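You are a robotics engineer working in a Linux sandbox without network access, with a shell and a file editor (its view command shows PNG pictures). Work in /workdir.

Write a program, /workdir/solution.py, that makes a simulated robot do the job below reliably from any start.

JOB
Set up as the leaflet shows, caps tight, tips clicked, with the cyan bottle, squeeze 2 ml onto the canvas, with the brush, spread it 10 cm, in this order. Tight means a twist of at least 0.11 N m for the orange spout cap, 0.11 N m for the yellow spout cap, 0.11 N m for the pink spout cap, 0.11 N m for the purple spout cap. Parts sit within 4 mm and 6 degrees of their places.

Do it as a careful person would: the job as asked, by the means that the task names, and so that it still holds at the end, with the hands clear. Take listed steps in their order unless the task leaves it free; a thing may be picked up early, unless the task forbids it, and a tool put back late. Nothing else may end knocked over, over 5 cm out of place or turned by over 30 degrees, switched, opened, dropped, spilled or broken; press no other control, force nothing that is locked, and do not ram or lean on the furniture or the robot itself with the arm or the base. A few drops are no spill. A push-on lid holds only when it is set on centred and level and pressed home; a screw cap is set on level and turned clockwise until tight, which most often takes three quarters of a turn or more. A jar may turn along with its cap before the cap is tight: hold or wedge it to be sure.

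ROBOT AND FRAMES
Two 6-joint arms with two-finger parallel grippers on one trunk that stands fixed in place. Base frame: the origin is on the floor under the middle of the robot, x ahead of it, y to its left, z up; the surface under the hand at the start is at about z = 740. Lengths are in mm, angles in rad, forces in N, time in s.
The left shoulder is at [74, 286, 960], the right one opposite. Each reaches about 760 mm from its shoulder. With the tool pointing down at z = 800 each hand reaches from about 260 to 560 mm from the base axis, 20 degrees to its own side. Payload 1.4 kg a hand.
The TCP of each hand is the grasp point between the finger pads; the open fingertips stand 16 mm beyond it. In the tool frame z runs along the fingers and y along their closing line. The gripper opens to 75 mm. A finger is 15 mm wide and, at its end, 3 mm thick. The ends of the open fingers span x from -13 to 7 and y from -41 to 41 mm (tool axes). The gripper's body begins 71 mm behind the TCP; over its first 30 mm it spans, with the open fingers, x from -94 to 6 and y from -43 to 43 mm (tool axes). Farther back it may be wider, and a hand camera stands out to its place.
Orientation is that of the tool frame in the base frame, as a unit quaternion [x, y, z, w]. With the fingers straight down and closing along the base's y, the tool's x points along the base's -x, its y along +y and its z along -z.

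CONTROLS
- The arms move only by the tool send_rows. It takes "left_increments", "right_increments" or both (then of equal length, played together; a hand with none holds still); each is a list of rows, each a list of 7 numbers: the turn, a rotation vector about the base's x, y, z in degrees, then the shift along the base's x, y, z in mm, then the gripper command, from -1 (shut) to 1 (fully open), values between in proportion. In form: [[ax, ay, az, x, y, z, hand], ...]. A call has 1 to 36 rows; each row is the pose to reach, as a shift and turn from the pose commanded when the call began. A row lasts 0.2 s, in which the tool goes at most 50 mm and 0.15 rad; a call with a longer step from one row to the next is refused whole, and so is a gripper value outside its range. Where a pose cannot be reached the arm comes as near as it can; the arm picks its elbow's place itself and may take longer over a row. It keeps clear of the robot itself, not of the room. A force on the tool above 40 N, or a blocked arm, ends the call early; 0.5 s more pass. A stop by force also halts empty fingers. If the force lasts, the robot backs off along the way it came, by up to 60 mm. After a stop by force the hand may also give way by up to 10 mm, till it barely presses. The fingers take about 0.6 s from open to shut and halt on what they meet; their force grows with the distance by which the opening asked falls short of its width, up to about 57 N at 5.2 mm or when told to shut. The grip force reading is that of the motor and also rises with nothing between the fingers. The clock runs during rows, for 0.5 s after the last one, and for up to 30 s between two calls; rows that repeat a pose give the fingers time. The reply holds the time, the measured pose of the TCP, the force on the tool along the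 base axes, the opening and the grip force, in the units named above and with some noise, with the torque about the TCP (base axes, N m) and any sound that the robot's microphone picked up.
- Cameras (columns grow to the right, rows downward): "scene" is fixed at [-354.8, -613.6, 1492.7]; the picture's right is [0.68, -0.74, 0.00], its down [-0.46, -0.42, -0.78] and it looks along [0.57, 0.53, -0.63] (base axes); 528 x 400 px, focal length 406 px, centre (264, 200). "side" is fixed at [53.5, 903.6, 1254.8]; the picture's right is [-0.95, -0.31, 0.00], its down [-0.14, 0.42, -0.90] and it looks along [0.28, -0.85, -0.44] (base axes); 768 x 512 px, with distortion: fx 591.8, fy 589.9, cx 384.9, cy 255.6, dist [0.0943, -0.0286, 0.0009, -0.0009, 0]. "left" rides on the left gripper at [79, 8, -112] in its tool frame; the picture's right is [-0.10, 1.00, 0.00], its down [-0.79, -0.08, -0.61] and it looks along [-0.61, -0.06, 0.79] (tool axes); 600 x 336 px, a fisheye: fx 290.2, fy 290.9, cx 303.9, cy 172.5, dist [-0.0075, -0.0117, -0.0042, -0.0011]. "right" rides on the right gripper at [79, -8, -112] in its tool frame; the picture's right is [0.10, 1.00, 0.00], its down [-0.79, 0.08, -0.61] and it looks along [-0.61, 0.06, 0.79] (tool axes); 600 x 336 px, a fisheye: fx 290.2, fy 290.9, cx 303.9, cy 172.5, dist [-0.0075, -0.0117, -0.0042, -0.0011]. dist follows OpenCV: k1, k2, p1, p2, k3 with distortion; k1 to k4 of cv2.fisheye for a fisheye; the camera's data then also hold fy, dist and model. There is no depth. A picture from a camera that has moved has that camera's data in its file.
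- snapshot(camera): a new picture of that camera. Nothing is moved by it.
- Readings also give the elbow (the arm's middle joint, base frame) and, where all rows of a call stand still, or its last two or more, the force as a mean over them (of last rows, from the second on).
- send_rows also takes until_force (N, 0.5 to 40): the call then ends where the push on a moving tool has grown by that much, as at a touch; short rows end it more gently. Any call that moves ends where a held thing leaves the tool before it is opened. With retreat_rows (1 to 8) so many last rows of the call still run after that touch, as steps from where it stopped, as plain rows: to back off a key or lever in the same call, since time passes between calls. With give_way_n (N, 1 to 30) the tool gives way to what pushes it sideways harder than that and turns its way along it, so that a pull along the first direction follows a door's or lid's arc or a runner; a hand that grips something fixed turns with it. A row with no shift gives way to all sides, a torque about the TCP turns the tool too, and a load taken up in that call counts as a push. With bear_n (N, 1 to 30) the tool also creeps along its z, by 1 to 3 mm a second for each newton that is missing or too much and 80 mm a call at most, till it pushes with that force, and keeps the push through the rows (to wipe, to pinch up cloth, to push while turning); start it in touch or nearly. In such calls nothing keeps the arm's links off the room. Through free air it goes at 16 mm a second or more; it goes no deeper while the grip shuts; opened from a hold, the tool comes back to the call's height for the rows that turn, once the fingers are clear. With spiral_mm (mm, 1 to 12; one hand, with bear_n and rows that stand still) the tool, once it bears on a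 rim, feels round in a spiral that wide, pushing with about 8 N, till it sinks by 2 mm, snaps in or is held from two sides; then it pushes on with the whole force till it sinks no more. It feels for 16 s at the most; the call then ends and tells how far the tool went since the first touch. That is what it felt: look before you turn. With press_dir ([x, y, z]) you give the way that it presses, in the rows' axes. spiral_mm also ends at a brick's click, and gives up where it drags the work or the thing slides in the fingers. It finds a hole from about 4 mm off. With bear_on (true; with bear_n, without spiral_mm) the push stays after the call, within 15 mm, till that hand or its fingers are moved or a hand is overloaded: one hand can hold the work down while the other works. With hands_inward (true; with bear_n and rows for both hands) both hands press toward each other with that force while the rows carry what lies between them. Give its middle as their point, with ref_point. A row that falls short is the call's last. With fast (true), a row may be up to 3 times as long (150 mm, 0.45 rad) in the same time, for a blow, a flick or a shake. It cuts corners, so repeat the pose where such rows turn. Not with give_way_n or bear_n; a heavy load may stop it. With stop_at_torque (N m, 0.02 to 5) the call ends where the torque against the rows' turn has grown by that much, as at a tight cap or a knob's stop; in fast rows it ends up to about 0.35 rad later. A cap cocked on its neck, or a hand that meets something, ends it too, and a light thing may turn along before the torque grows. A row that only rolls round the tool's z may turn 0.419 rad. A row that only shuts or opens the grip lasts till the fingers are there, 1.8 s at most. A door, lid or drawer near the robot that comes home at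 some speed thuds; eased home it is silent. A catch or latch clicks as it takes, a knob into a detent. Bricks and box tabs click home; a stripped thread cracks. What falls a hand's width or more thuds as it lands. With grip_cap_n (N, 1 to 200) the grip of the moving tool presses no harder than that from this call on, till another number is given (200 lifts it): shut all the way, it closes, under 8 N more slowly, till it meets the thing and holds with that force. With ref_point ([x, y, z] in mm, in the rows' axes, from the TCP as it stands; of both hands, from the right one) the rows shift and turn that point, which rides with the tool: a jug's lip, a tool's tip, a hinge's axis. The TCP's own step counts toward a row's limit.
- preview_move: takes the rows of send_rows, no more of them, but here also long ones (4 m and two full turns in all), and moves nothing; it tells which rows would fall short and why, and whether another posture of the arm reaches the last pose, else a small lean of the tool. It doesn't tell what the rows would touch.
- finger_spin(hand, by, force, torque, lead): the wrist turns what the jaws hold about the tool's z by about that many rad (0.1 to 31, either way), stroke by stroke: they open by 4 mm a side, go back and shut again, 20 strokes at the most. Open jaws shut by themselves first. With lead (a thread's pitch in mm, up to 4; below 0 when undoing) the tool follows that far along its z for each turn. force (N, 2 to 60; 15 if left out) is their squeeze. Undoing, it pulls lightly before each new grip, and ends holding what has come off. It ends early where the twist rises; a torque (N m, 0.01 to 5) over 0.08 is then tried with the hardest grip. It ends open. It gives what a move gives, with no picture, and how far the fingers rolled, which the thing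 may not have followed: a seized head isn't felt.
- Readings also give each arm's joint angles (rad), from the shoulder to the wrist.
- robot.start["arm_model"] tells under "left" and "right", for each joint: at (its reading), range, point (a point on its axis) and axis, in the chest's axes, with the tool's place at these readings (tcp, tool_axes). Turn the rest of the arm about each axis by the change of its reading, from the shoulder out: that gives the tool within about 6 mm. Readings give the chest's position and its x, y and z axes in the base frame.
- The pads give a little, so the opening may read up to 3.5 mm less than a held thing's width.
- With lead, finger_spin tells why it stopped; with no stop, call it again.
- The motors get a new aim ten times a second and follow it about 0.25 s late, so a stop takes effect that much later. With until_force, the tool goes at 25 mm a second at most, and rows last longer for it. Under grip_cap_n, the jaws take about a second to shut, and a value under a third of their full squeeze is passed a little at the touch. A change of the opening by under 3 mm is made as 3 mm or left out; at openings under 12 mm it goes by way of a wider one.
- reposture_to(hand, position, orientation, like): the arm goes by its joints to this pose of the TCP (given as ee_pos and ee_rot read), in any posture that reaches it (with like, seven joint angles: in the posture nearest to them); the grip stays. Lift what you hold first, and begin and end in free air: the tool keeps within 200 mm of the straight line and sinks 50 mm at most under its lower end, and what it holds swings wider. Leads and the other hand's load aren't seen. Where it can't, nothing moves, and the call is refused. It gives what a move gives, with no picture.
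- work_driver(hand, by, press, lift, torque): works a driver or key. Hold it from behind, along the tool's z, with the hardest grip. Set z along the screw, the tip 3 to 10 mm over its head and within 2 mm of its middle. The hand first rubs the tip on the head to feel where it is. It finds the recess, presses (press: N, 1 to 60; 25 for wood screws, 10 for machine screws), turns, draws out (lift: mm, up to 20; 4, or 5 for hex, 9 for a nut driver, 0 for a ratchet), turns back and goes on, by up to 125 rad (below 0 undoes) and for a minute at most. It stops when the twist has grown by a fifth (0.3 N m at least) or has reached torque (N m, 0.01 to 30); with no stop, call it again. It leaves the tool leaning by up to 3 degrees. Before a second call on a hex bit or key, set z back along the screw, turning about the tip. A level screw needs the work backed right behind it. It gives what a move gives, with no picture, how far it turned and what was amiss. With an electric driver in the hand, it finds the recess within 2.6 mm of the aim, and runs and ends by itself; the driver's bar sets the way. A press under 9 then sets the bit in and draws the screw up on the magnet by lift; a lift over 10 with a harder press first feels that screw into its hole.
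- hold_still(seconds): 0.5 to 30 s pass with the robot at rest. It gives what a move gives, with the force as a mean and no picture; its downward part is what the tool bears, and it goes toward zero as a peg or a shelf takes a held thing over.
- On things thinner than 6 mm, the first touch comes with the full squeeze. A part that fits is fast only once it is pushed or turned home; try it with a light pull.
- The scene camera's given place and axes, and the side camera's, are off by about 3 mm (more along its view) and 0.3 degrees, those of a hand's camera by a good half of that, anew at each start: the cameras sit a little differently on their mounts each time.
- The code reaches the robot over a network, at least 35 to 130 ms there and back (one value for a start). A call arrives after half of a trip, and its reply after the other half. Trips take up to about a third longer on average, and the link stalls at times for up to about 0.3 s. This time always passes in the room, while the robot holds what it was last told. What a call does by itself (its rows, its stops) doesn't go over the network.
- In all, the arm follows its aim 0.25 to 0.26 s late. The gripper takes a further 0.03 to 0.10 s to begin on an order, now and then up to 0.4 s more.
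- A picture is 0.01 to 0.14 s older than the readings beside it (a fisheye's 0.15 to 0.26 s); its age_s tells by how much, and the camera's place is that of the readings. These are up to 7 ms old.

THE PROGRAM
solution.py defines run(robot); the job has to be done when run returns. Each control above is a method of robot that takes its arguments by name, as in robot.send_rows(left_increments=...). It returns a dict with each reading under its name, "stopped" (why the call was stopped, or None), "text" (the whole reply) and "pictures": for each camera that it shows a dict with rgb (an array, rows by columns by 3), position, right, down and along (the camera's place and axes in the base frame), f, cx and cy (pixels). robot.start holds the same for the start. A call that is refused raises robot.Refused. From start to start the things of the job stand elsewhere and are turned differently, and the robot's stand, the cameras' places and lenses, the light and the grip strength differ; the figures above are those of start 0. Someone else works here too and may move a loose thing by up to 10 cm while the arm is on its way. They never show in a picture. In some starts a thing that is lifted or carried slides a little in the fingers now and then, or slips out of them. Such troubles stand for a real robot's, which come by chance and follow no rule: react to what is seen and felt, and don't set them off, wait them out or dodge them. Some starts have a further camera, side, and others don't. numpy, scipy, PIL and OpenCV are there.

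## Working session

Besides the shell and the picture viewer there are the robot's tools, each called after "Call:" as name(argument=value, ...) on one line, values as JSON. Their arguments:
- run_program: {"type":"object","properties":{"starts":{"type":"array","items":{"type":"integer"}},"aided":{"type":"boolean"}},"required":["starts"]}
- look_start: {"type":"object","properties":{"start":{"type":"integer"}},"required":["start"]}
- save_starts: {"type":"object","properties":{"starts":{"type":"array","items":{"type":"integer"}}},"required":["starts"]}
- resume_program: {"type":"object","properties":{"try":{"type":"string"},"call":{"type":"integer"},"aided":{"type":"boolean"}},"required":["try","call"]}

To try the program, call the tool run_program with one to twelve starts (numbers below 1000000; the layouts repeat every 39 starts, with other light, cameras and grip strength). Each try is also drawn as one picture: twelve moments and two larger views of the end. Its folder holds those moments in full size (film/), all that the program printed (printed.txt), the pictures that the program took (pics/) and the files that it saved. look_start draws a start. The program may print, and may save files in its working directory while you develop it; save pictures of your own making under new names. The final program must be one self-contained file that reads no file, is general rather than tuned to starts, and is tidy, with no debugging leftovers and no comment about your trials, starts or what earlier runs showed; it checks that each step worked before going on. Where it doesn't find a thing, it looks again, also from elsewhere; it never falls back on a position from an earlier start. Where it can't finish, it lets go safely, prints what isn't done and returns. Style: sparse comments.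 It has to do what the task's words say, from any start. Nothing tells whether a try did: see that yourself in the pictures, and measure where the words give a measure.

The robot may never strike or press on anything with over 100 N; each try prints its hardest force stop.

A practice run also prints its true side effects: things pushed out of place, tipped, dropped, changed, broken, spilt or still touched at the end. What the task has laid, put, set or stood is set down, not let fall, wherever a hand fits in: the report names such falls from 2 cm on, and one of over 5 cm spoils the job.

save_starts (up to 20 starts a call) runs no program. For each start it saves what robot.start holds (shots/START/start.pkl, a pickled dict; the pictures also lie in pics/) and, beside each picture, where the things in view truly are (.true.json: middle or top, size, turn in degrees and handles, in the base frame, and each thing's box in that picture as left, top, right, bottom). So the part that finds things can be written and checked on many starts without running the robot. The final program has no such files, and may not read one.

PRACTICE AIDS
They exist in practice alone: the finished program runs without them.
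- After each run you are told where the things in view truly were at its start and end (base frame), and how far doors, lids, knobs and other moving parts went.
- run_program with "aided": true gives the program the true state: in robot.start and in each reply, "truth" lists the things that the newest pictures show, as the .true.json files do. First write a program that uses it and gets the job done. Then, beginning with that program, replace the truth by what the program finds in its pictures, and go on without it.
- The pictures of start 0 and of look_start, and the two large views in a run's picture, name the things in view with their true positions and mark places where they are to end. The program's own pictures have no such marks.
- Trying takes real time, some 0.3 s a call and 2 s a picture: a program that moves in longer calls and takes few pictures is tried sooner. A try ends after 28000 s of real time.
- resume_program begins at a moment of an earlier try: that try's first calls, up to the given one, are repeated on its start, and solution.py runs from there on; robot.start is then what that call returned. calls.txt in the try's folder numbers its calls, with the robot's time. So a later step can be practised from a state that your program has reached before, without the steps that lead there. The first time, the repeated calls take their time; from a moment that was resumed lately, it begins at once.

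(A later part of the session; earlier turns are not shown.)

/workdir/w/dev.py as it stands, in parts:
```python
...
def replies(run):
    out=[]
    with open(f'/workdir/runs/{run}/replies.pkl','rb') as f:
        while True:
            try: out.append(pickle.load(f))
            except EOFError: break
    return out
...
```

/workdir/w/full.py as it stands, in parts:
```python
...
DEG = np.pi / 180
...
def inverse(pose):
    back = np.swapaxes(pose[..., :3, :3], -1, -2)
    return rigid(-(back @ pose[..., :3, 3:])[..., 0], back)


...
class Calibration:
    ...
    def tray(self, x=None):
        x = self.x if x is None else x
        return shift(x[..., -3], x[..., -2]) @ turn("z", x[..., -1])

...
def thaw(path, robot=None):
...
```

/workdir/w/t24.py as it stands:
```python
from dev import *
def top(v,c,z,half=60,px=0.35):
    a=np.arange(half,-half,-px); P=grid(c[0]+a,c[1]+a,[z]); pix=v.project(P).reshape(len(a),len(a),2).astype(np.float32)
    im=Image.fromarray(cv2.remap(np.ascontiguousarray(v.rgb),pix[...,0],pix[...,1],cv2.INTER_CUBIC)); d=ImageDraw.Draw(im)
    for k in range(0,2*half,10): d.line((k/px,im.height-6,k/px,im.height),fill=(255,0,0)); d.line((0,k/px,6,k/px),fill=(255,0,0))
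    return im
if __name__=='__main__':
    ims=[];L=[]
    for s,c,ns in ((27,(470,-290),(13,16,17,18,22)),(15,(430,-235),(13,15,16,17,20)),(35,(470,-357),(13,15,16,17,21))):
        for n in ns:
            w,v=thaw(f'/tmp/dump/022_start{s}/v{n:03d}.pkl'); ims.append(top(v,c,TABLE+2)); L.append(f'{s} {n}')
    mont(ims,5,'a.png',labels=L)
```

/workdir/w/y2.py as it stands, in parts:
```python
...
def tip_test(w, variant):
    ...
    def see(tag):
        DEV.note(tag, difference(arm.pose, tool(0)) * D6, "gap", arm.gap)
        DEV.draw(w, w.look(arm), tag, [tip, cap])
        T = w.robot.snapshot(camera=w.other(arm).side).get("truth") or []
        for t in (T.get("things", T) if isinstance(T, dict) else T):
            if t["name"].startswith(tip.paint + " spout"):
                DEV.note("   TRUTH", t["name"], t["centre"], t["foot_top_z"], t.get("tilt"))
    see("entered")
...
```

View /workdir/w/a.png

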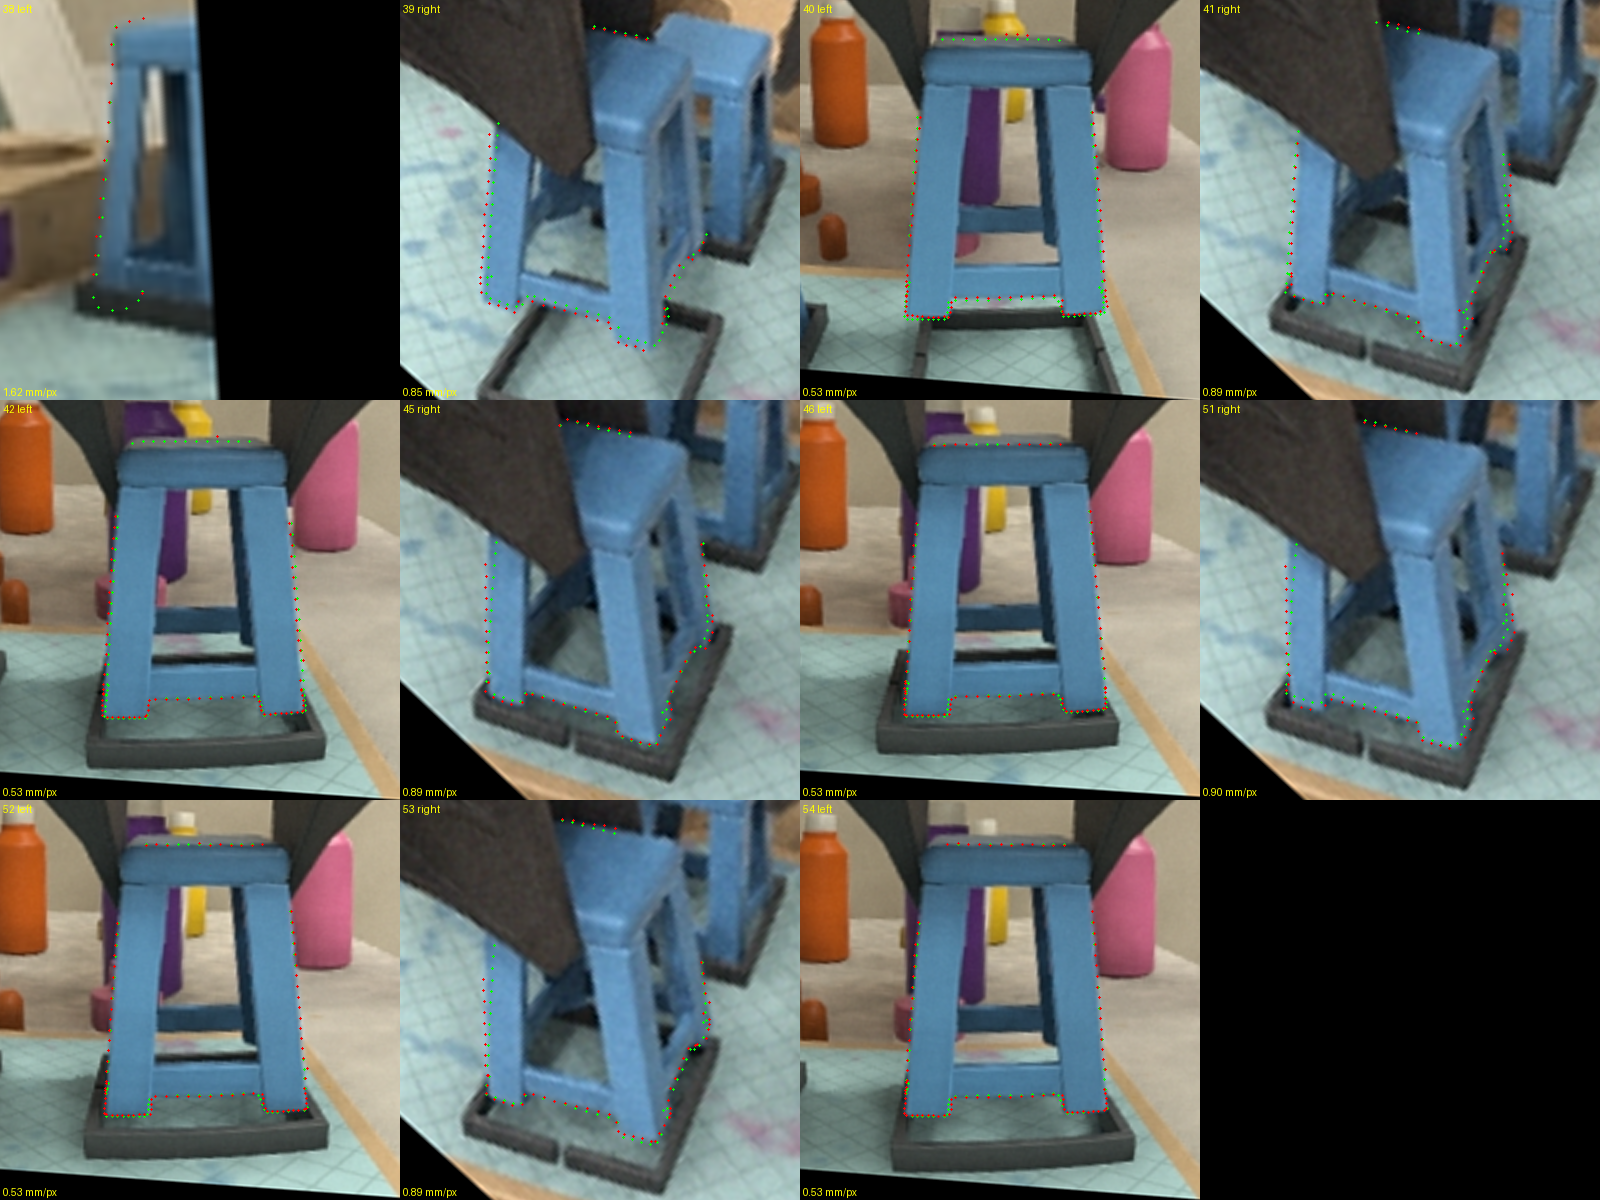

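```bash
cd /workdir/w; cat > t27.py <<'E'
from t24 import *
for n in (40,42,44,46,48,50,52,54):
    w,v=thaw(f'/tmp/dump/023_start23/v{n:03d}.pkl'); t=w.arms[0].held
    L=inverse(w.tray.pose)@t.pose; print(n,L[:3,3],Rotation.from_matrix(L[:3,:3]).as_euler('xyz')/DEG,w.calibration.x[-3:]*(1,1,57.3))
R=replies('023_start23')
for i,(n,k,r) in enumerate(R):
    if i>100 and r.get('truth'):
        T=r['truth']; T=T.get('things',T) if isinstance(T,dict) else T
        for t in T:
            if 'riser' in t['name'] and t['centre'][0]<500 and t['centre'][1]<0: print(i,k,t['centre'],t.get('yaw'),t.get('tilt'),t['foot_top_z'])
E
python t27.py
```

```text
40 [ -39.22 -102.09  786.5 ] [  0.21   0.47 -89.07] [519.89 -47.91   0.46]
42 [ -42.09 -105.16  764.55] [ -0.07   0.36 -89.73] [519.56 -47.1    0.5 ]
44 [ -42.54 -106.06  764.28] [  0.1   -0.07 -89.88] [519.44 -46.56   0.55]
46 [ -43.79 -103.75  761.86] [ -0.22   0.26 -89.98] [519.37 -46.1    0.6 ]
48 [ -40.02 -103.15  762.24] [  0.21   0.19 -89.59] [519.24 -45.97   0.6 ]
50 [ -40.59 -105.55  767.7 ] [  0.3   -0.2  -89.94] [519.2  -45.88   0.6 ]
52 [ -42.01 -105.53  762.41] [ -0.01   0.1  -90.05] [519.14 -45.7    0.62]
54 [ -40.49 -106.1   765.59] [  0.31  -0.34 -90.11] [519.08 -45.66   0.62]
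101 {'left_increments': [[0.09423344603794173, 0.02501354276037711, -3.6787759368096338, 0.9768184157622386, -15.980118795550396, -1.337272553217744, -1.0], [0.13969072490243337, 0.005334271882091613, -7.350067557526225, 1.2826720518905859, -31.95765361718557, -2.856288774162252, -1.0], [0.13506276428829922, -0.05794617795849664, -11.012271591866732, 0.9111818823598128, -47.90349808561709, -4.54997064016645, -1.0], [0.07902625710005132, -0.16375657160878165, -14.663761336407914, -0.14270234883042576, -63.78796060210951, -6.41076164730022, -1.0], [-0.029756755819505067, -0.31104395799286083, -18.302882004255178, -1.8826406568857124, -79.58082126516607, -8.430639096271776, -1.0], [-0.19263908315561248, -0.498771514336487, -21.927946054054534, -4.310843740873793, -95.25139434134294, -10.601128125949046, -1.0], [-0.4109883445316188, -0.725916346710793, -25.537228490000633, -7.42801682226667, -110.76859619702387, -12.913317477009556, -1.0], [-0.6861866775335179, -0.9914672432610573, -29.128962126074477, -11.233306912045066, -126.10101855268508, -15.357876959258974, -1.0], [-1.0196301695577352, -1.2944223760379558, -32.70133280933356, -15.724254013648476, -141.21700687503446, -17.925076588981867, -1.0], [-1.4127279913413942, -1.6337869473217401, -36.25247459897903, -20.89674675687661, -156.08474367774605, -20.60480735352533, -1.0], [-1.866901206300881, -2.0085707759391465, -39.78046489999703, -26.744982942691877, -170.67233645665905, -23.386603553648044, -1.0], [-2.383581227309762, -2.417785819200906, -43.28331955251249, -33.26143545874038, -184.94790994290847, -26.25966666511634, -1.0], [-2.964207889575831, -2.860443626080774, -46.75898788067522, -40.436824001930745, -198.8797023155822, -29.212890654335226, -1.0], [-3.610227105589421, -3.335552717324863, -50.20534770789336, -48.26009301754334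, -212.43616497627173, -32.234888674773785, -1.0], [-3.8665252763911995, -3.4862599974244297, -51.32558910574413, -50.55518993438085, -217.2553949488698, -47.771464843833186, -1.0], [-3.897158205277818, -3.4759022552343706, -51.33128173787466, -50.59743621573068, -217.37723003374734, -61.73705173874798, -1.0], [-3.911287592522817, -3.471093619699881, -51.33391149613681, -50.75372760450034, -217.31622559985786, -68.1622980040582, -1.0], [-3.911287592522817, -3.471093619699881, -51.33391149613681, -50.75372760450034, -217.31622559985786, -68.1622980040582, -1.0]]} [489.0, -153.0, 818.0] -180.0 1 [788.0, 849.0]
102 {'right_increments': [[0.7932702025550356, -0.520258398306889, -0.5163519628770596, 4.527822516201809, 2.682040792711028, -4.776258868183021, -0.7333333333333334], [2.541986996540713, -1.5960301481110897, -1.2297000053418992, 14.255332260682735, 9.998429017238017, -15.10907190043585, -0.7333333333333334], [5.101697045613874, -3.026771648340422, -2.19981914277038, 27.06080766683027, 20.88553239746048, -29.660893212156452, -0.7333333333333334], [7.72857198685617, -4.32912742141635, -3.1121970085865445, 38.539516617152174, 32.22476624878827, -43.914554065307755, -0.7333333333333334], [10.416590531952306, -5.499282629580015, -3.966699562612949, 48.64968522657597, 43.947298463403925, -57.81406139974027, -0.7333333333333334], [13.159515889677902, -6.533624007239904, -4.763233215494646, 57.35661291693276, 55.98212873959227, -71.30538380620041, -0.7333333333333334], [15.950897426241454, -7.428753055025558, -5.501745864579838, 64.63289712313838, 68.25657625131137, -84.3366289981505, -0.7333333333333334], [18.784072961591956, -8.181499828168292, -6.182228108200384, 70.4586111319523, 80.69678188491238, -96.85820753720958, -0.7333333333333334], [21.652171782846523, -8.788937321928804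, -6.804714641422015, 74.82143339146893, 93.22822127501695, -108.82298265978939, -0.7333333333333334], [24.548118461940934, -9.248396450434491, -7.369285835506803, 77.71672700620326, 105.77622474024514, -120.18640616022076, -0.7333333333333334], [27.46463757043286, -9.557481607919087, -7.876069502313496, 79.14756852490359, 118.26650012202431, -130.9066403876937, -0.7333333333333334], [29.3678764987932, -9.676738827778557, -8.17457215211722, 79.29708665175741, 126.31940416108617, -137.51127986334632, -0.7333333333333334], [30.176016816383086, -9.682910187776313, -8.118578924904288, 79.04977524233732, 130.47563524007765, -140.23320819564836, -0.7333333333333334], [30.176016816383086, -9.682910187776313, -8.118578924904288, 79.04977524233732, 130.47563524007765, -140.23320819564836, -0.7333333333333334]]} [488.0, -153.0, 818.0] -180.0 1 [788.0, 849.0]
103 {'camera': 'right'} [488.0, -153.0, 818.0] -180.0 1 [788.0, 849.0]
104 {'camera': 'left'} [488.0, -153.0, 818.0] -180.0 1 [788.0, 848.0]
105 {'left_increments': [[-0.3986827242174452, 0.01511085450778796, -0.052581164837258984, 0.27539893422130035, -0.08751862758157358, -3.542826279445663, -1.0], [-0.7961383026114008, 0.02927606132407972, -0.10722870167570756, 0.4935107571165531, -0.12145891999796277, -7.065835791638989, -1.0], [-1.1923537179923067, 0.04249553078313011, -0.16394008654101178, 0.6542308248438644, -0.10220532626658496, -10.568046238744643, -1.0], [-1.5873159318596848, 0.05476920035044842, -0.2227127136359561, 0.7574712085501574, -0.03015500860681186, -14.04848006104666, -1.0], [-1.5818450930992918, 0.8036230952880645, -0.4685671801189142, 4.000742090005076, 3.9233058447201756, -25.23199698182802, -1.0], [-2.3717501096363995, -0.6027272553974247, -0.10733880545572001, -2.293026944790938, -3.3139316700153927, -10.367887589365097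, -1.0], [-1.6426182827041427, 0.6873866995416913, -0.44004007727598093, 3.5114659191204964, 3.31513691787751, -24.02418105133772, -1.0], [-2.303860659781958, -0.4899149228752827, -0.13763322064497505, -1.757306310071499, -2.743536843393713, -11.581046020009325, -1.0], [-1.70402497230328, 0.5714432539375938, -0.41135065177654595, 3.018010573723245, 2.7102229984245696, -22.815804104431223, -1.0], [-2.236599564945378, -0.3767883510158027, -0.1677765455423347, -1.2256411392125983, -2.1696993399752955, -12.79381821286465, -1.0], [-1.7660647027886285, 0.4557948394341946, -0.3824999957849226, 2.520387557419042, 2.1085826838016715, -21.606883090943825, -1.0], [-2.169967367059961, -0.2633496011892088, -0.19776768678729, -0.6980439972585373, -1.592437073596102, -14.006187110537411, -1.0], [-1.8287370060794337, 0.34044353501926977, -0.35348920166960274, 2.018608489743997, 1.5102345004222002, -20.39743497351489, -1.0], [-2.1039645991789304, -0.1496007370168388, -0.22760555107303285, -0.17452733641022178, -1.0117680344058044, -15.21813566601459, -1.0], [-1.8920414051328043, 0.22539141767573848, -0.3243193619850536, 1.5126851058063835, 0.9151969030255032, -19.187476727295333, -1.0], [-1.9810118848688743, 0.06609703489854658, -0.2835438948001609, 0.8031607516289796, 0.09428232956446436, -17.506164721137964, -1.0]]} [486.0, -155.0, 795.0] 179.0 1 [765.0, 826.0]
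106 {'camera': 'right'} [486.0, -155.0, 795.0] 179.0 1 [765.0, 826.0]
107 {'camera': 'left'} [486.0, -155.0, 795.0] 179.0 1 [765.0, 826.0]
108 {'left_increments': [[-0.6294094229964325, -0.024824887242608406, -0.09976156800767953, -0.06061157287808783, 0.508937044885613, -0.04166134252233178, -1.0], [-1.1323867380422223, -0.029422476432573216, -0.1677607523431654, -0.31717832809152924, 1.0590860489027136, 0.04378538080855776, -1.0], [-1.633210462943972, -0.03567929137416091, -0.23914530074240328, -0.613648903535136, 1.6451135048745869, 0.14220321141171155, -1.0], [-2.55357757914987, -0.7511436129032206, -0.1264016215877229, -4.467918154463007, -1.2949401621565926, 7.971440088294898, -1.0], [-1.7658602320403027, 0.6195642412653566, -0.4813495528188564, 2.1457571026814435, 5.672757833731794, -6.846909561846957, -1.0], [-2.4858795403161307, -0.6412363246957442, -0.15614089637639486, -3.9065334088231225, -0.7467967001186366, 6.762599429950583, -1.0], [-1.8264684312006856, 0.5062283664235694, -0.4532910459633254, 1.6300397717155306, 5.086236422054469, -5.642227455134247, -1.0], [-2.418807503467634, -0.5310145168279768, -0.18573693486192389, -3.349133606950147, -0.19515915518724114, 5.554040698767892, -1.0], [-1.8877077980799728, 0.39318596268764616, -0.42507770988400656, 1.110210514539233, 4.50302568528997, -4.437089961783158, -1.0], [-2.3523620125216747, -0.4204802269947595, -0.21518860871118847, -2.7957316224483293, 0.3599549771381021, 4.345780817708473, -1.0], [-1.9495778715192806, 0.2804390878628072, -0.3967106719257805, 0.5862811628310851, 3.9231438101175513, -3.23151390940302, -1.0], [-2.286543602524144, -0.30963549519866385, -0.2444947896194516, -2.2463402181945753, 0.9185281242770884, 3.137836700654873, -1.0], [-2.012078181392818, 0.1679897977277709, -0.3681910596182185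, 0.058263662110164205, 3.3466089113235853, -2.025516137078398, -1.0], [-2.2213527996373292, -0.1984823637164085, -0.27365434932923116, -1.7009720459485038, 1.4805426371864314, 1.930225252121744, -1.0], [-2.131852154788841, -0.043595226412992676, -0.31390838627205886, -0.9502140744446592, 2.2667941752792444, 0.25357066895622893, -1.0]]} [485.0, -156.0, 796.0] 179.0 4 [764.0, 827.0]
109 {'camera': 'right'} [485.0, -156.0, 796.0] 179.0 4 [764.0, 827.0]
110 {'camera': 'left'} [485.0, -156.0, 796.0] 179.0 4 [764.0, 827.0]
111 {'left_increments': [[-0.4225149330770372, 0.0433685921140193, -0.20080324441484285, 0.2096290292864751, 0.9290321860913764, 0.024605969849758935, -1.0], [-1.2680349528813084, -0.6199887642720532, -0.15798944574546117, -3.1580888068994, -1.6702388557043832, 7.69901489880894, -1.0], [-0.49746072920974593, 0.7381676194593285, -0.5202571780442352, 3.51916541961333, 5.247515129355406, -7.0710125423396875, -1.0], [-1.2017306577868625, -0.5110936190075405, -0.18830159383860032, -2.5916067853402183, -1.1261083123690696, 6.494217221778044, -1.0], [-0.5566703613954886, 0.6258639089256738, -0.4915799532813498, 2.9981873059859936, 4.665114866851525, -5.870157034136199, -1.0], [-1.1360528541754855, -0.4018858029600748, -0.218474776880894, -2.0290955596071285, -0.5784937040852469, 5.289682794285056, -1.0], [-0.6165115261550923, 0.5138519675542476, -0.46275175847188166, 2.4731121074386238, 4.08601611682667, -4.668865833708168, -1.0], [-1.0710020741282222, -0.2923673394567171, -0.24850782634897164, -1.4705679338277946, -0.027412446980406457, 4.085428440002673, -1.0], [-0.6769837747492468, 0.40213383891912713, -0.4337737609453944, 1.9439515902816993, 3.51023697888121, -3.467155670116, -1.0], [-1.0065788407921656, -0.18254025414908323, -0.27839957376586977, -0.9160366018197692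, 0.5271179665764407, 2.8814709735966346, -1.0], [-0.7380866494085745, 0.29071156455523184, -0.404647128242421, 1.4107176341984768, 2.937795481544299, -2.265043283807813, -1.0], [-0.9427836683682358, -0.07240657497917814, -0.3081488507210026, -0.3655141467077101, 1.0850799685902643, 1.677827200438216, -1.0], [-0.8552221294521462, 0.08106168739293909, -0.34922875005512094, 0.3924264931574726, 1.8656869528502966, 0.0066516128368618865, -1.0]]} [484.0, -153.0, 793.0] 179.0 4 [762.0, 825.0]
112 {'camera': 'right'} [484.0, -153.0, 793.0] 179.0 4 [762.0, 825.0]
113 {'camera': 'left'} [484.0, -153.0, 794.0] 179.0 4 [762.0, 825.0]
114 {'left_increments': [[-0.05208169229161825, 0.10303531341318942, -0.08797863115559679, 4.02316028875299, 2.4357951327951923, -3.661894124588656, -1.0], [-0.47249570441042965, -0.6348768803424506, 0.11459057029301706, 0.3881220836557304, -1.3673854738104865, 4.423389303634806, -1.0], [-0.04729852507139727, 0.1114734024693184, -0.0900430996456425, 4.058813104687829, 2.476841543174487, -5.386925237025551, -1.0], [-0.47582945181637126, -0.6410219165276875, 0.11672207187326672, 0.37277520506671635, -1.425038368695141, 1.2445675853715557, -1.0], [-0.041935245894409584, 0.1206448086535907, -0.09210619057168314, 4.0923446534307, 2.519581750147154, -8.753823630657308, -1.0], [-0.47915410409917913, -0.6471514204984976, 0.11885418958172363, 0.35769196364401523, -1.4829149969508535, -1.9339063215481787, -1.0], [-0.03656427341338893, 0.12983189136677437, -0.09416850670632984, 4.124456266094967, 2.5634559643351054, -12.121414604881664, -1.0], [-0.4824705492229543, -0.6532664873373074, 0.12098692326530867, 0.3428980379697464, -1.5410365236283496, -5.112013505868532, -1.0], [-0.031186489800011416, 0.13903355410352194, -0.09623004787456399, 4.155137967077849, 2.6084713774282022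, -15.489675528809812, -1.0], [-0.4430313869510433, -0.5873834288245394, 0.10286943917788555, 0.6850165540728312, -1.2240374865867807, -9.09447437765428, -1.0], [-0.10663590980342183, 0.0009923656101005881, -0.058989333578334156, 3.509112682133093, 1.8730451682208127, -15.610457493453481, -1.0], [-0.36278373994471463, -0.4506222528504736, 0.06466691918844153, 1.355773292261972, -0.5087002582531568, -10.618776694320076, -1.0], [-0.25295711333076915, -0.25988125906533377, 0.011975321154272892, 2.2766965891560176, 0.49362313185827134, -12.734799207804826, -1.0]]} [490.0, -156.0, 793.0] 179.0 6 [760.0, 825.0]
115 {'left_increments': [[0.013201410084945802, 0.018780356001485973, -0.0015145899661908465, -0.08677153192371634, 0.06314977283261669, 3.9224134017850645, -1.0], [0.0005343117304218792, 0.0014738872739734734, -0.0005032667473274122, -0.0607689769004196, 0.046818982672220955, 12.050121999694426, -1.0], [-0.005771787424682614, -0.00714530931749296, 2.4235088705441996e-06, -0.049031655362682613, 0.03967575797372547, 16.11352423499055, -1.0]]} [485.0, -152.0, 792.0] 179.0 5 [760.0, 824.0]
116 {'left_increments': [[0.3889669771450344, 0.7101460653498566, -0.19083820044755156, 3.395991288574237, 3.683326119530534, -9.708706605067647, -1.0], [-0.3799264635143249, -0.6419200951242245, 0.18102129309085724, -3.263782799260696, -3.283354800134987, 5.091473500913423, -1.0], [0.3298966960033801, 0.598332490268162, -0.161361491322858, 2.8765759747609536, 3.0969994593991146, -8.505434232133823, -1.0], [-0.31375664130297864, -0.5335267275885235, 0.14994659423356457, -2.698583985809421, -2.735182791190198, 3.8841816429475386, -1.0], [0.27019444168572737, 0.4868117588030749, -0.13173697432572282, 2.3530391718585406, 2.5139635444601254, -7.301719126279551, -1.0], [-0.2482137345696922, -0.4248196996149678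, 0.119007472833482, -2.137381136018348, -2.1835363486865162, 2.6771597024704334, -1.0], [0.20986066440156684, 0.37558590643144274, -0.1019658387245251, 1.8253925687530455, 1.9342365826292394, -6.097578052067874, -1.0], [-0.18329827715487088, -0.31580102612343497, 0.08820511933367091, -1.580186982873613, -1.628433001426572, 1.4704245401758413, -1.0], [0.14889582342230664, 0.26465696655848164, -0.07204927399879732, 1.293647968367793, 1.3578367112366436, -4.8930277856167095, -1.0], [-0.11901079393457416, -0.20647272439271178, 0.05754072413506857, -1.0270141483612178, -1.069890354000222, 0.2639930075908836, -1.0], [0.0873003870701196, 0.15402697048272102, -0.04198846981872925, 0.7578172873105018, 0.784781996390393, -3.6880851143101694, -1.0], [0.0007059395520516557, 0.0008739333959949439, -2.965585807342356e-07, 0.0068519666984911964, -0.005544172235147471, -2.0139341281894048, -1.0]]} [488.0, -152.0, 794.0] 179.0 4 [762.0, 825.0]
< truncated lines 25-30 >
...s': [[0.21910263901857965, 0.44225981655465346, -0.18686374226566843, 1.3820126562496853, 2.4089873755276017, -6.657578810242057, -1.0], [-0.19911864062378906, -0.290348782011602, 0.013822117756468837, -2.2665589704006948, -1.3586482421785604, 1.3923605062583704, -1.0], [0.2215621643950854, 0.44641586916080145, -0.18777522373604713, 1.3939501107877277, 2.4303518769073094, -8.336175229838702, -1.0], [-0.19990784808981743, -0.2922306587654395, 0.014762598744365451, -2.267720969409993, -1.3889435881594636, -1.833552313166436, -1.0], [0.2246226819932571, 0.4513241830141897, -0.18868590968369717, 1.4005719361115894, 2.4559869264369354, -11.656585582822686, -1.0], [-0.20068581866716956, -0.2940981820996744, 0.015703180877877716, -2.2688944519939582, -1.419232069419479, -5.059345794135737, -1.0], [0.2271161193151234, 0.45601911815658663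, -0.18965474359432735, 1.5377383425899325, 2.316723126389377, -14.973335357083727, -1.0], [-0.19993881265688812, -0.29835585101251233, 0.016866260979581955, -1.8298001849823322, -1.444775918786263, -8.280281958051802, -1.0], [0.23386144908100295, 0.4579986696218811, -0.18967581555471694, 1.8229946576540215, 3.035354893633439, -18.30924889488722, -1.0], [-0.1969807436107307, -0.29956859089558313, 0.0180076629001167, -2.4583266520438087, -0.6244362573562512, -11.544785140814412, -1.0], [0.23381641511140636, 0.4689407393948556, -0.19175469026671466, 0.44926298792717034, 2.964139829144017, -19.991345483752013, -1.0], [-0.21172874930942473, -0.29330941806306277, 0.01764724206843531, -3.393345298864631, -2.049927199317608, -11.464522328825467, -1.0], [0.22854718435764965, 0.4732711613148286, -0.193831979216601, 1.1352582208963895, 1.2415279512671304, -19.987353178896797, -1.0], [-0.21083193587405819, -0.3058025807447932, 0.01924825471963956, -1.3902381665295138, -2.6391578135403506, -11.382482882016916, -1.0], [0.23965980777661247, 0.4646419046394029, -0.19194043357681745, 3.015546218156942, 2.650530240412934, -20.049858192943788, -1.0], [-0.19518207262318196, -0.31810604760810623, 0.02175845877617963, -1.2590212385333643, -0.16233883588569142, -11.43745013445104, -1.0], [0.24635928087842113, 0.47347103591480083, -0.19276265695537426, 1.058384783581289, 4.331137017211859, -20.13117499416279, -1.0], [-0.21063069319861075, -0.30621622401801124, 0.021070002346208542, -3.5842339355929766, -0.9951076160399452, -11.395227690476162, -1.0], [0.2374575778181915, 0.4838823572943649, -0.19612765566318335, 0.6749256711451039, 2.1626283723272763, -20.12108740179633, -1.0], [-0.17413605387704323, -0.2430164923356641, 0.0024338145363701517, -2.1028263443683954, -1.6555008021703657, -12.087158609301127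, -1.0], [0.16482850218753425, 0.3408404039917768, -0.15805755318861017, 0.8363596382663445, 1.872403128174767, -18.609173236509008, -1.0], [-0.09074195287729968, -0.10881533398952328, -0.03519070752928056, -1.3317318127770932, -0.49422739202259436, -13.624701147021995, -1.0], [0.01883776845087047, 0.08109299597875227, -0.08754441461492736, -0.4046017782072795, 0.501664733349287, -15.737664113368112, -1.0]]} [486.0, -157.0, 789.0] 178.0 6 [757.0, 821.0]
123 {'left_increments': [[0.013996908815922974, 0.01988151518284457, -0.0016631200484917739, -0.08254606103832884, 0.05944787233795523, 3.9165309842048828, -1.0], [0.0006747916438009313, 0.0017122630961916203, -0.0005526915437009824, -0.03644370896114424, 0.02708869218287191, 12.04913282159174, -1.0], [-0.005958942828833705, -0.0073386486060506035, 2.556943067699969e-06, -0.014652123775022119, 0.011933073893487744, 16.114999971978676, -1.0]]} [485.0, -155.0, 794.0] 178.0 5 [762.0, 825.0]
124 {'left_increments': [[0.388161437615668, 0.7072524867918263, -0.18911000473152093, 3.415347685566985, 3.6633206575938857, -9.697414082898774, -1.0], [-0.3790723220704729, -0.6391532298824365, 0.17946210095828505, -3.2891034866492532, -3.257786735091372, 5.080595233105001, -1.0], [0.3292159623947632, 0.5958916576861599, -0.15990636402906902, 2.89217128505112, 3.0806325866212205, -8.49593229193016, -1.0], [-0.3130480557473617, -0.5312291123797989, 0.14864992719947812, -2.720388792292624, -2.7133982558274283, 3.8751235421357535, -1.0], [0.2696403521654068, 0.4848251533778922, -0.13055395652738808, 2.364894935127438, 2.5012485433766756, -7.294010599903004, -1.0], [-0.24764886325608754, -0.42298988902948215, 0.1179742411846709, -2.1556481242350856, -2.1655229239675577, 2.669919353057736, -1.0], [0.20943505747108815, 0.3740550059322196, -0.10105397606959045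, 1.8335303656302813, 1.9251866524057846, -6.091665730633963, -1.0], [-0.18287527878068782, -0.31443757120122545, 0.08743623824596905, -1.5948942518984381, -1.614178183680167, 1.4649994863158895, -1.0], [0.14860053791793748, 0.26358324532808025, -0.07140761674421556, 1.2980894199455406, 1.3524649675234741, -4.888914419545145, -1.0], [-0.11872782753959381, -0.205574172638898, 0.05703711363986845, -1.0381398341918384, -1.0593815550486738, 0.26038075313249465, -1.0], [0.08713726216383312, 0.15341189942306746, -0.041616072864669285, 0.7585840546577742, 0.7831014711796342, -3.685773413377433, -1.0], [0.000729422758384731, 0.0008983101372747769, -3.131417219608344e-07, 0.0025510145088105673, -0.002076542716224594, -2.0141291592763935, -1.0]]} [485.0, -155.0, 794.0] 179.0 5 [762.0, 825.0]
125 {'camera': 'right'} [485.0, -155.0, 794.0] 179.0 5 [762.0, 825.0]
126 {'camera': 'left'} [485.0, -155.0, 794.0] 179.0 5 [762.0, 825.0]
127 {'left_increments': [[0.11767743652652142, 0.3597052250609959, -0.07389379511599684, 2.341643554065854, 2.518583028832154, -4.46572198622232, -1.0], [-0.29959710153988645, -0.3725836224798483, 0.12610650900162426, -1.3108940148079, -1.2468210086335603, 3.5792242273670496, -1.0], [0.1201362463740124, 0.363865430057184, -0.07480182327411071, 2.353834435412921, 2.5397357478702816, -6.143637974244882, -1.0], [-0.3003745048700334, -0.3744527920446129, 0.12704430883903864, -1.3116098308717596, -1.27744043511575, 0.3546320696029568, -1.0], [0.12319968426398349, 0.36878359074187833, -0.07570882417851907, 2.36097508178176, 2.56493136226311, -9.462697989713092, -1.0], [-0.30114067411545414, -0.37630759293313687, 0.12798221422922523, -1.3122965368729638, -1.3080863523455264, -2.869822942353636, -1.0], [0.1252882925374744, 0.3733303966340452, -0.07671297553183601,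 2.5871903464989714, 2.3144030598684253, -12.774922689055273, -1.0], [-0.29932395452395893, -0.38220664002380084, 0.129285882961446, -0.5782858604253533, -1.3310160514082554, -6.085817152106429, -1.0], [0.1346648701186442, 0.3732756967236505, -0.07614327844135443, 3.0589195286663653, 3.494186361731522, -16.120091551422178, -1.0], [-0.29374543170807876, -0.3829665807703597, 0.13055776906353822, -1.6280817536048744, 0.05733971074232613, -9.377012792226935, -1.0], [0.13276794359213712, 0.38890505387282376, -0.0789856260354352, 0.7603626008273068, 3.3603520992185167, -17.80429789388336, -1.0], [-0.31741556957994044, -0.3700846497480675, 0.1293506343443302, -3.173329977217975, -2.308298751607026, -9.26678726566064, -1.0], [0.12242973536543013, 0.3938643393079282, -0.08182544496364551, 1.8994797616069832, 0.47459628638421236, -17.769119615964314, -1.0], [-0.3144863157575045, -0.3888978174310258, 0.13137046151536239, 0.18207213209859674, -3.2801895281630777, -9.152182511260321, -1.0], [0.1402036165411979, 0.3769035131109387, -0.07809432695408207, 5.022437372547699, 2.811950624832207, -17.84874600432113, -1.0], [-0.2864772445154907, -0.4073147533911071, 0.1348996566178917, 0.40546607978484417, 0.8625930631591814, -9.273029298817278, -1.0], [0.15029909204268108, 0.3894622208029252, -0.07883896920751998, 1.741298608026284, 5.604126226083395, -17.963930241860908, -1.0], [-0.31133883772655097, -0.38495160756667046, 0.1331502732965211, -3.4611932097638487, -0.5139359018525624, -9.228536804161905, -1.0], [0.1336755566593905, 0.4047242080697708, -0.08382521156620007, 1.0969727443686565, 1.9746771132321328, -17.91886228139228, -1.0], [-0.2769651125801417, -0.32387759386212656, 0.11454131291569677, -1.207747411922412, -1.8462742988650689, -9.883573829415582, -1.0], [0.06356974627829358,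 0.25837924584118904, -0.04518710350768539, 1.7975647805188828, 1.980529203811841, -16.41264165329079, -1.0], [-0.1914200726943289, -0.1910799790126805, 0.07725856109636095, -0.37299592847750773, -0.38453880356433956, -11.431158600508695, -1.0], [-0.08208672593721589, -0.0012538835364023799, 0.025082151056048167, 0.5551789751282286, 0.6106991301093103, -13.542843898268359, -1.0]]} [486.0, -156.0, 789.0] 178.0 6 [757.0, 821.0]
128 {'left_increments': [[0.014488349225201798, 0.020768092918625726, -0.0018019192804445926, -0.08649486934189099, 0.06180610481305848, 3.910809208649738, -1.0], [0.0008193473961476265, 0.0019666032226704345, -0.0005989377154980663, -0.03950915052223536, 0.02926638814335547, 12.042773577118368, -1.0], [-0.005987859994595765, -0.007400339626555066, 2.5913564027350263e-06, -0.017183816837246013, 0.013942308222340216, 16.108361333085497, -1.0]]} [485.0, -154.0, 791.0] 178.0 5 [759.0, 823.0]
129 {'left_increments': [[0.38670447375406025, 0.7071589219349905, -0.18878535626560858, 3.41941108002095, 3.660925301810778, -9.691934080491393, -1.0], [-0.377731851329429, -0.6390870105289621, 0.1791599193629108, -3.2923209539241043, -3.2561131012954547, 5.0769053472731684, -1.0], [0.327988283385897, 0.59581652815472, -0.15963232739766425, 2.895637942369717, 3.07859021905125, -8.491169268409266, -1.0], [-0.311933921257906, -0.5311704817483719, 0.14839927085543586, -2.72301670954306, -2.7120342005378006, 3.8722101291272537, -1.0], [0.2686417151018352, 0.48476749861195456, -0.13033060503260593, 2.3677655624286444, 2.499555383892357, -7.289969906112731, -1.0], [-0.24676134495352553, -0.4229398098881506, 0.1177750213502381, -2.1576859250158122, -2.1644723630316207, 2.6677772140448894, -1.0], [0.20866521582496755, 0.37401386509623624, -0.10088138449845512, 1.8358056566419805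, 1.9238389070063704, -6.088352702914406, -1.0], [-0.18221465301608844, -0.31439700616359206, 0.08728836769854345, -1.59634135579131, -1.6134450204132236, 1.463623407396824, -1.0], [0.14805924154471706, 0.26355765732404274, -0.07128586137251329, 1.2997700549392448, 1.3514588284772344, -4.8863343796700605, -1.0], [-0.11829436707559045, -0.20554408415116457, 0.05694050667243527, -1.0389956468655441, -1.0589696800878983, 0.259765505391087, -1.0], [0.08682425730588306, 0.15340090290365405, -0.04154523146070856, 0.7596707003833103, 0.7824331171676135, -3.683931668491624, -1.0], [0.0007330617150035859, 0.0009059843008358791, -3.17400370932987e-07, 0.002813755770660009, -0.002282115393256845, -2.0133216008474903, -1.0]]} [487.0, -155.0, 797.0] 179.0 5 [765.0, 829.0]
130 {'camera': 'right'} [487.0, -155.0, 797.0] 179.0 5 [765.0, 829.0]
131 {'camera': 'left'} [487.0, -155.0, 797.0] 179.0 5 [765.0, 829.0]
132 {'left_increments': [[0.48330876206284895, 0.4073138048516659, -0.00405996701879926, 1.0532013832083749, 1.6552767871596643, -5.750681405327427, -1.0], [0.06327795196110003, -0.3257575278576156, 0.19908671055515498, -2.59031079945089, -2.1077967069614374, 2.2929047083322445, -1.0], [0.4857876329078269, 0.41148261751347587, -0.004984750139152519, 1.0636828378338237, 1.6777771594736919, -7.427796749612867, -1.0], [0.0625027306559552, -0.3276206717770693, 0.20003470838890672, -2.594434248353025, -2.1356282521405205, -0.93019498114991, -1.0], [0.4888787027172497, 0.4164143927786824, -0.005910665041360341, 1.0674817342926417, 1.7056523588111077, -10.745249632767894, -1.0], [0.06173903547643367, -0.32946917774600587, 0.20098276985389874, -2.5984835236272943, -2.163522930960994, -4.153140341883386, -1.0], [0.49065659716016147, 0.4208195907503299, -0.0069541179618405795, 1.3643704935690266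, 1.3647397442304054, -14.053702230872801, -1.0], [0.0644099586028232, -0.3366473659479948, 0.20237691210735403, -1.622008999800812, -2.18326958390071, -7.365229168430346, -1.0], [0.5021909226824489, 0.4193511210913908, -0.006041836785101549, 1.9877287570531053, 2.9309671364692917, -17.40534124030006, -1.0], [0.07214705928690895, -0.3369051989385965, 0.2037112725173837, -3.0277051188054998, -0.3149167439776761, -10.675912881042194, -1.0], [0.4988712921605152, 0.43857163691988693, -0.009397953953207088, -1.0849950894000244, 2.7528386345628064, -19.089054404457357, -1.0], [0.04118825005017093, -0.3191168442053871, 0.20208275840462997, -5.081615604699664, -3.4609395980186832, -10.5417986644554, -1.0], [0.48438776479437523, 0.4436596870774513, -0.012694228838102714, 0.43332829654150373, -1.1063135294039625, -19.031994098469056, -1.0], [0.04570657494951625, -0.3429691723363509, 0.2043690172843599, -0.5968238011365656, -4.761591564369326, -10.403902229123958, -1.0], [0.50751223244617, 0.4205915159094331, -0.007828006233831775, 4.593085346393025, 1.996869508154532, -19.126337967163266, -1.0], [0.08380473574223854, -0.36568328029290653, 0.20841956813807014, -0.29778972072512033, 0.770969386278864, -10.575593690089562, -1.0], [0.5204976222728763, 0.43635860561029777, -0.008585024808821631, 0.20560281331108854, 5.725529390923839, -19.263810636682734, -1.0], [0.051289329968534206, -0.33532860690330696, 0.20611249562973252, -5.450828379299139, -1.0487260343155071, -10.527241455925179, -1.0], [0.49760792378580426, 0.4549057566702431, -0.014581055519201637, -0.6554936004008596, 0.8790571978202593, -19.19280463244533, -1.0], [0.08422120804843813, -0.2760072344987832, 0.18722414538769377, -2.553431548118681, -2.947207675313223, -11.15519749101037, -1.0], [0.4288615615739158, 0.30590880488807826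, 0.025089805326163825, 0.4973299281957111, 1.1282208537645602, -17.69140100916428, -1.0], [0.17218233827018653, -0.14403325318395305, 0.14946599921121223, -1.6680080336512901, -1.2352622390521901, -12.71097126828451, -1.0], [0.28223198977211317, 0.04599352929683584, 0.09647346700315033, -0.7420549260841085, -0.24069908979794263, -14.822213325409137, -1.0]]} [486.0, -157.0, 789.0] 178.0 6 [757.0, 821.0]
133 {'left_increments': [[0.014715232840366821, 0.020994110811100686, -0.0018155701306494618, -0.08359909432221002, 0.0596464348562904, 3.9075741281976946, -1.0], [0.0008479346275057444, 0.0020067187502140395, -0.0006035081404916924, -0.027654616883353356, 0.019723892532056198, 12.036542400108189, -1.0], [-0.006057764432881319, -0.007452521084569396, 2.56224502087603e-06, -0.0007437502234779458, 0.0006263430333319775, 16.100671400120007, -1.0]]} [485.0, -155.0, 792.0] 178.0 5 [761.0, 824.0]
```

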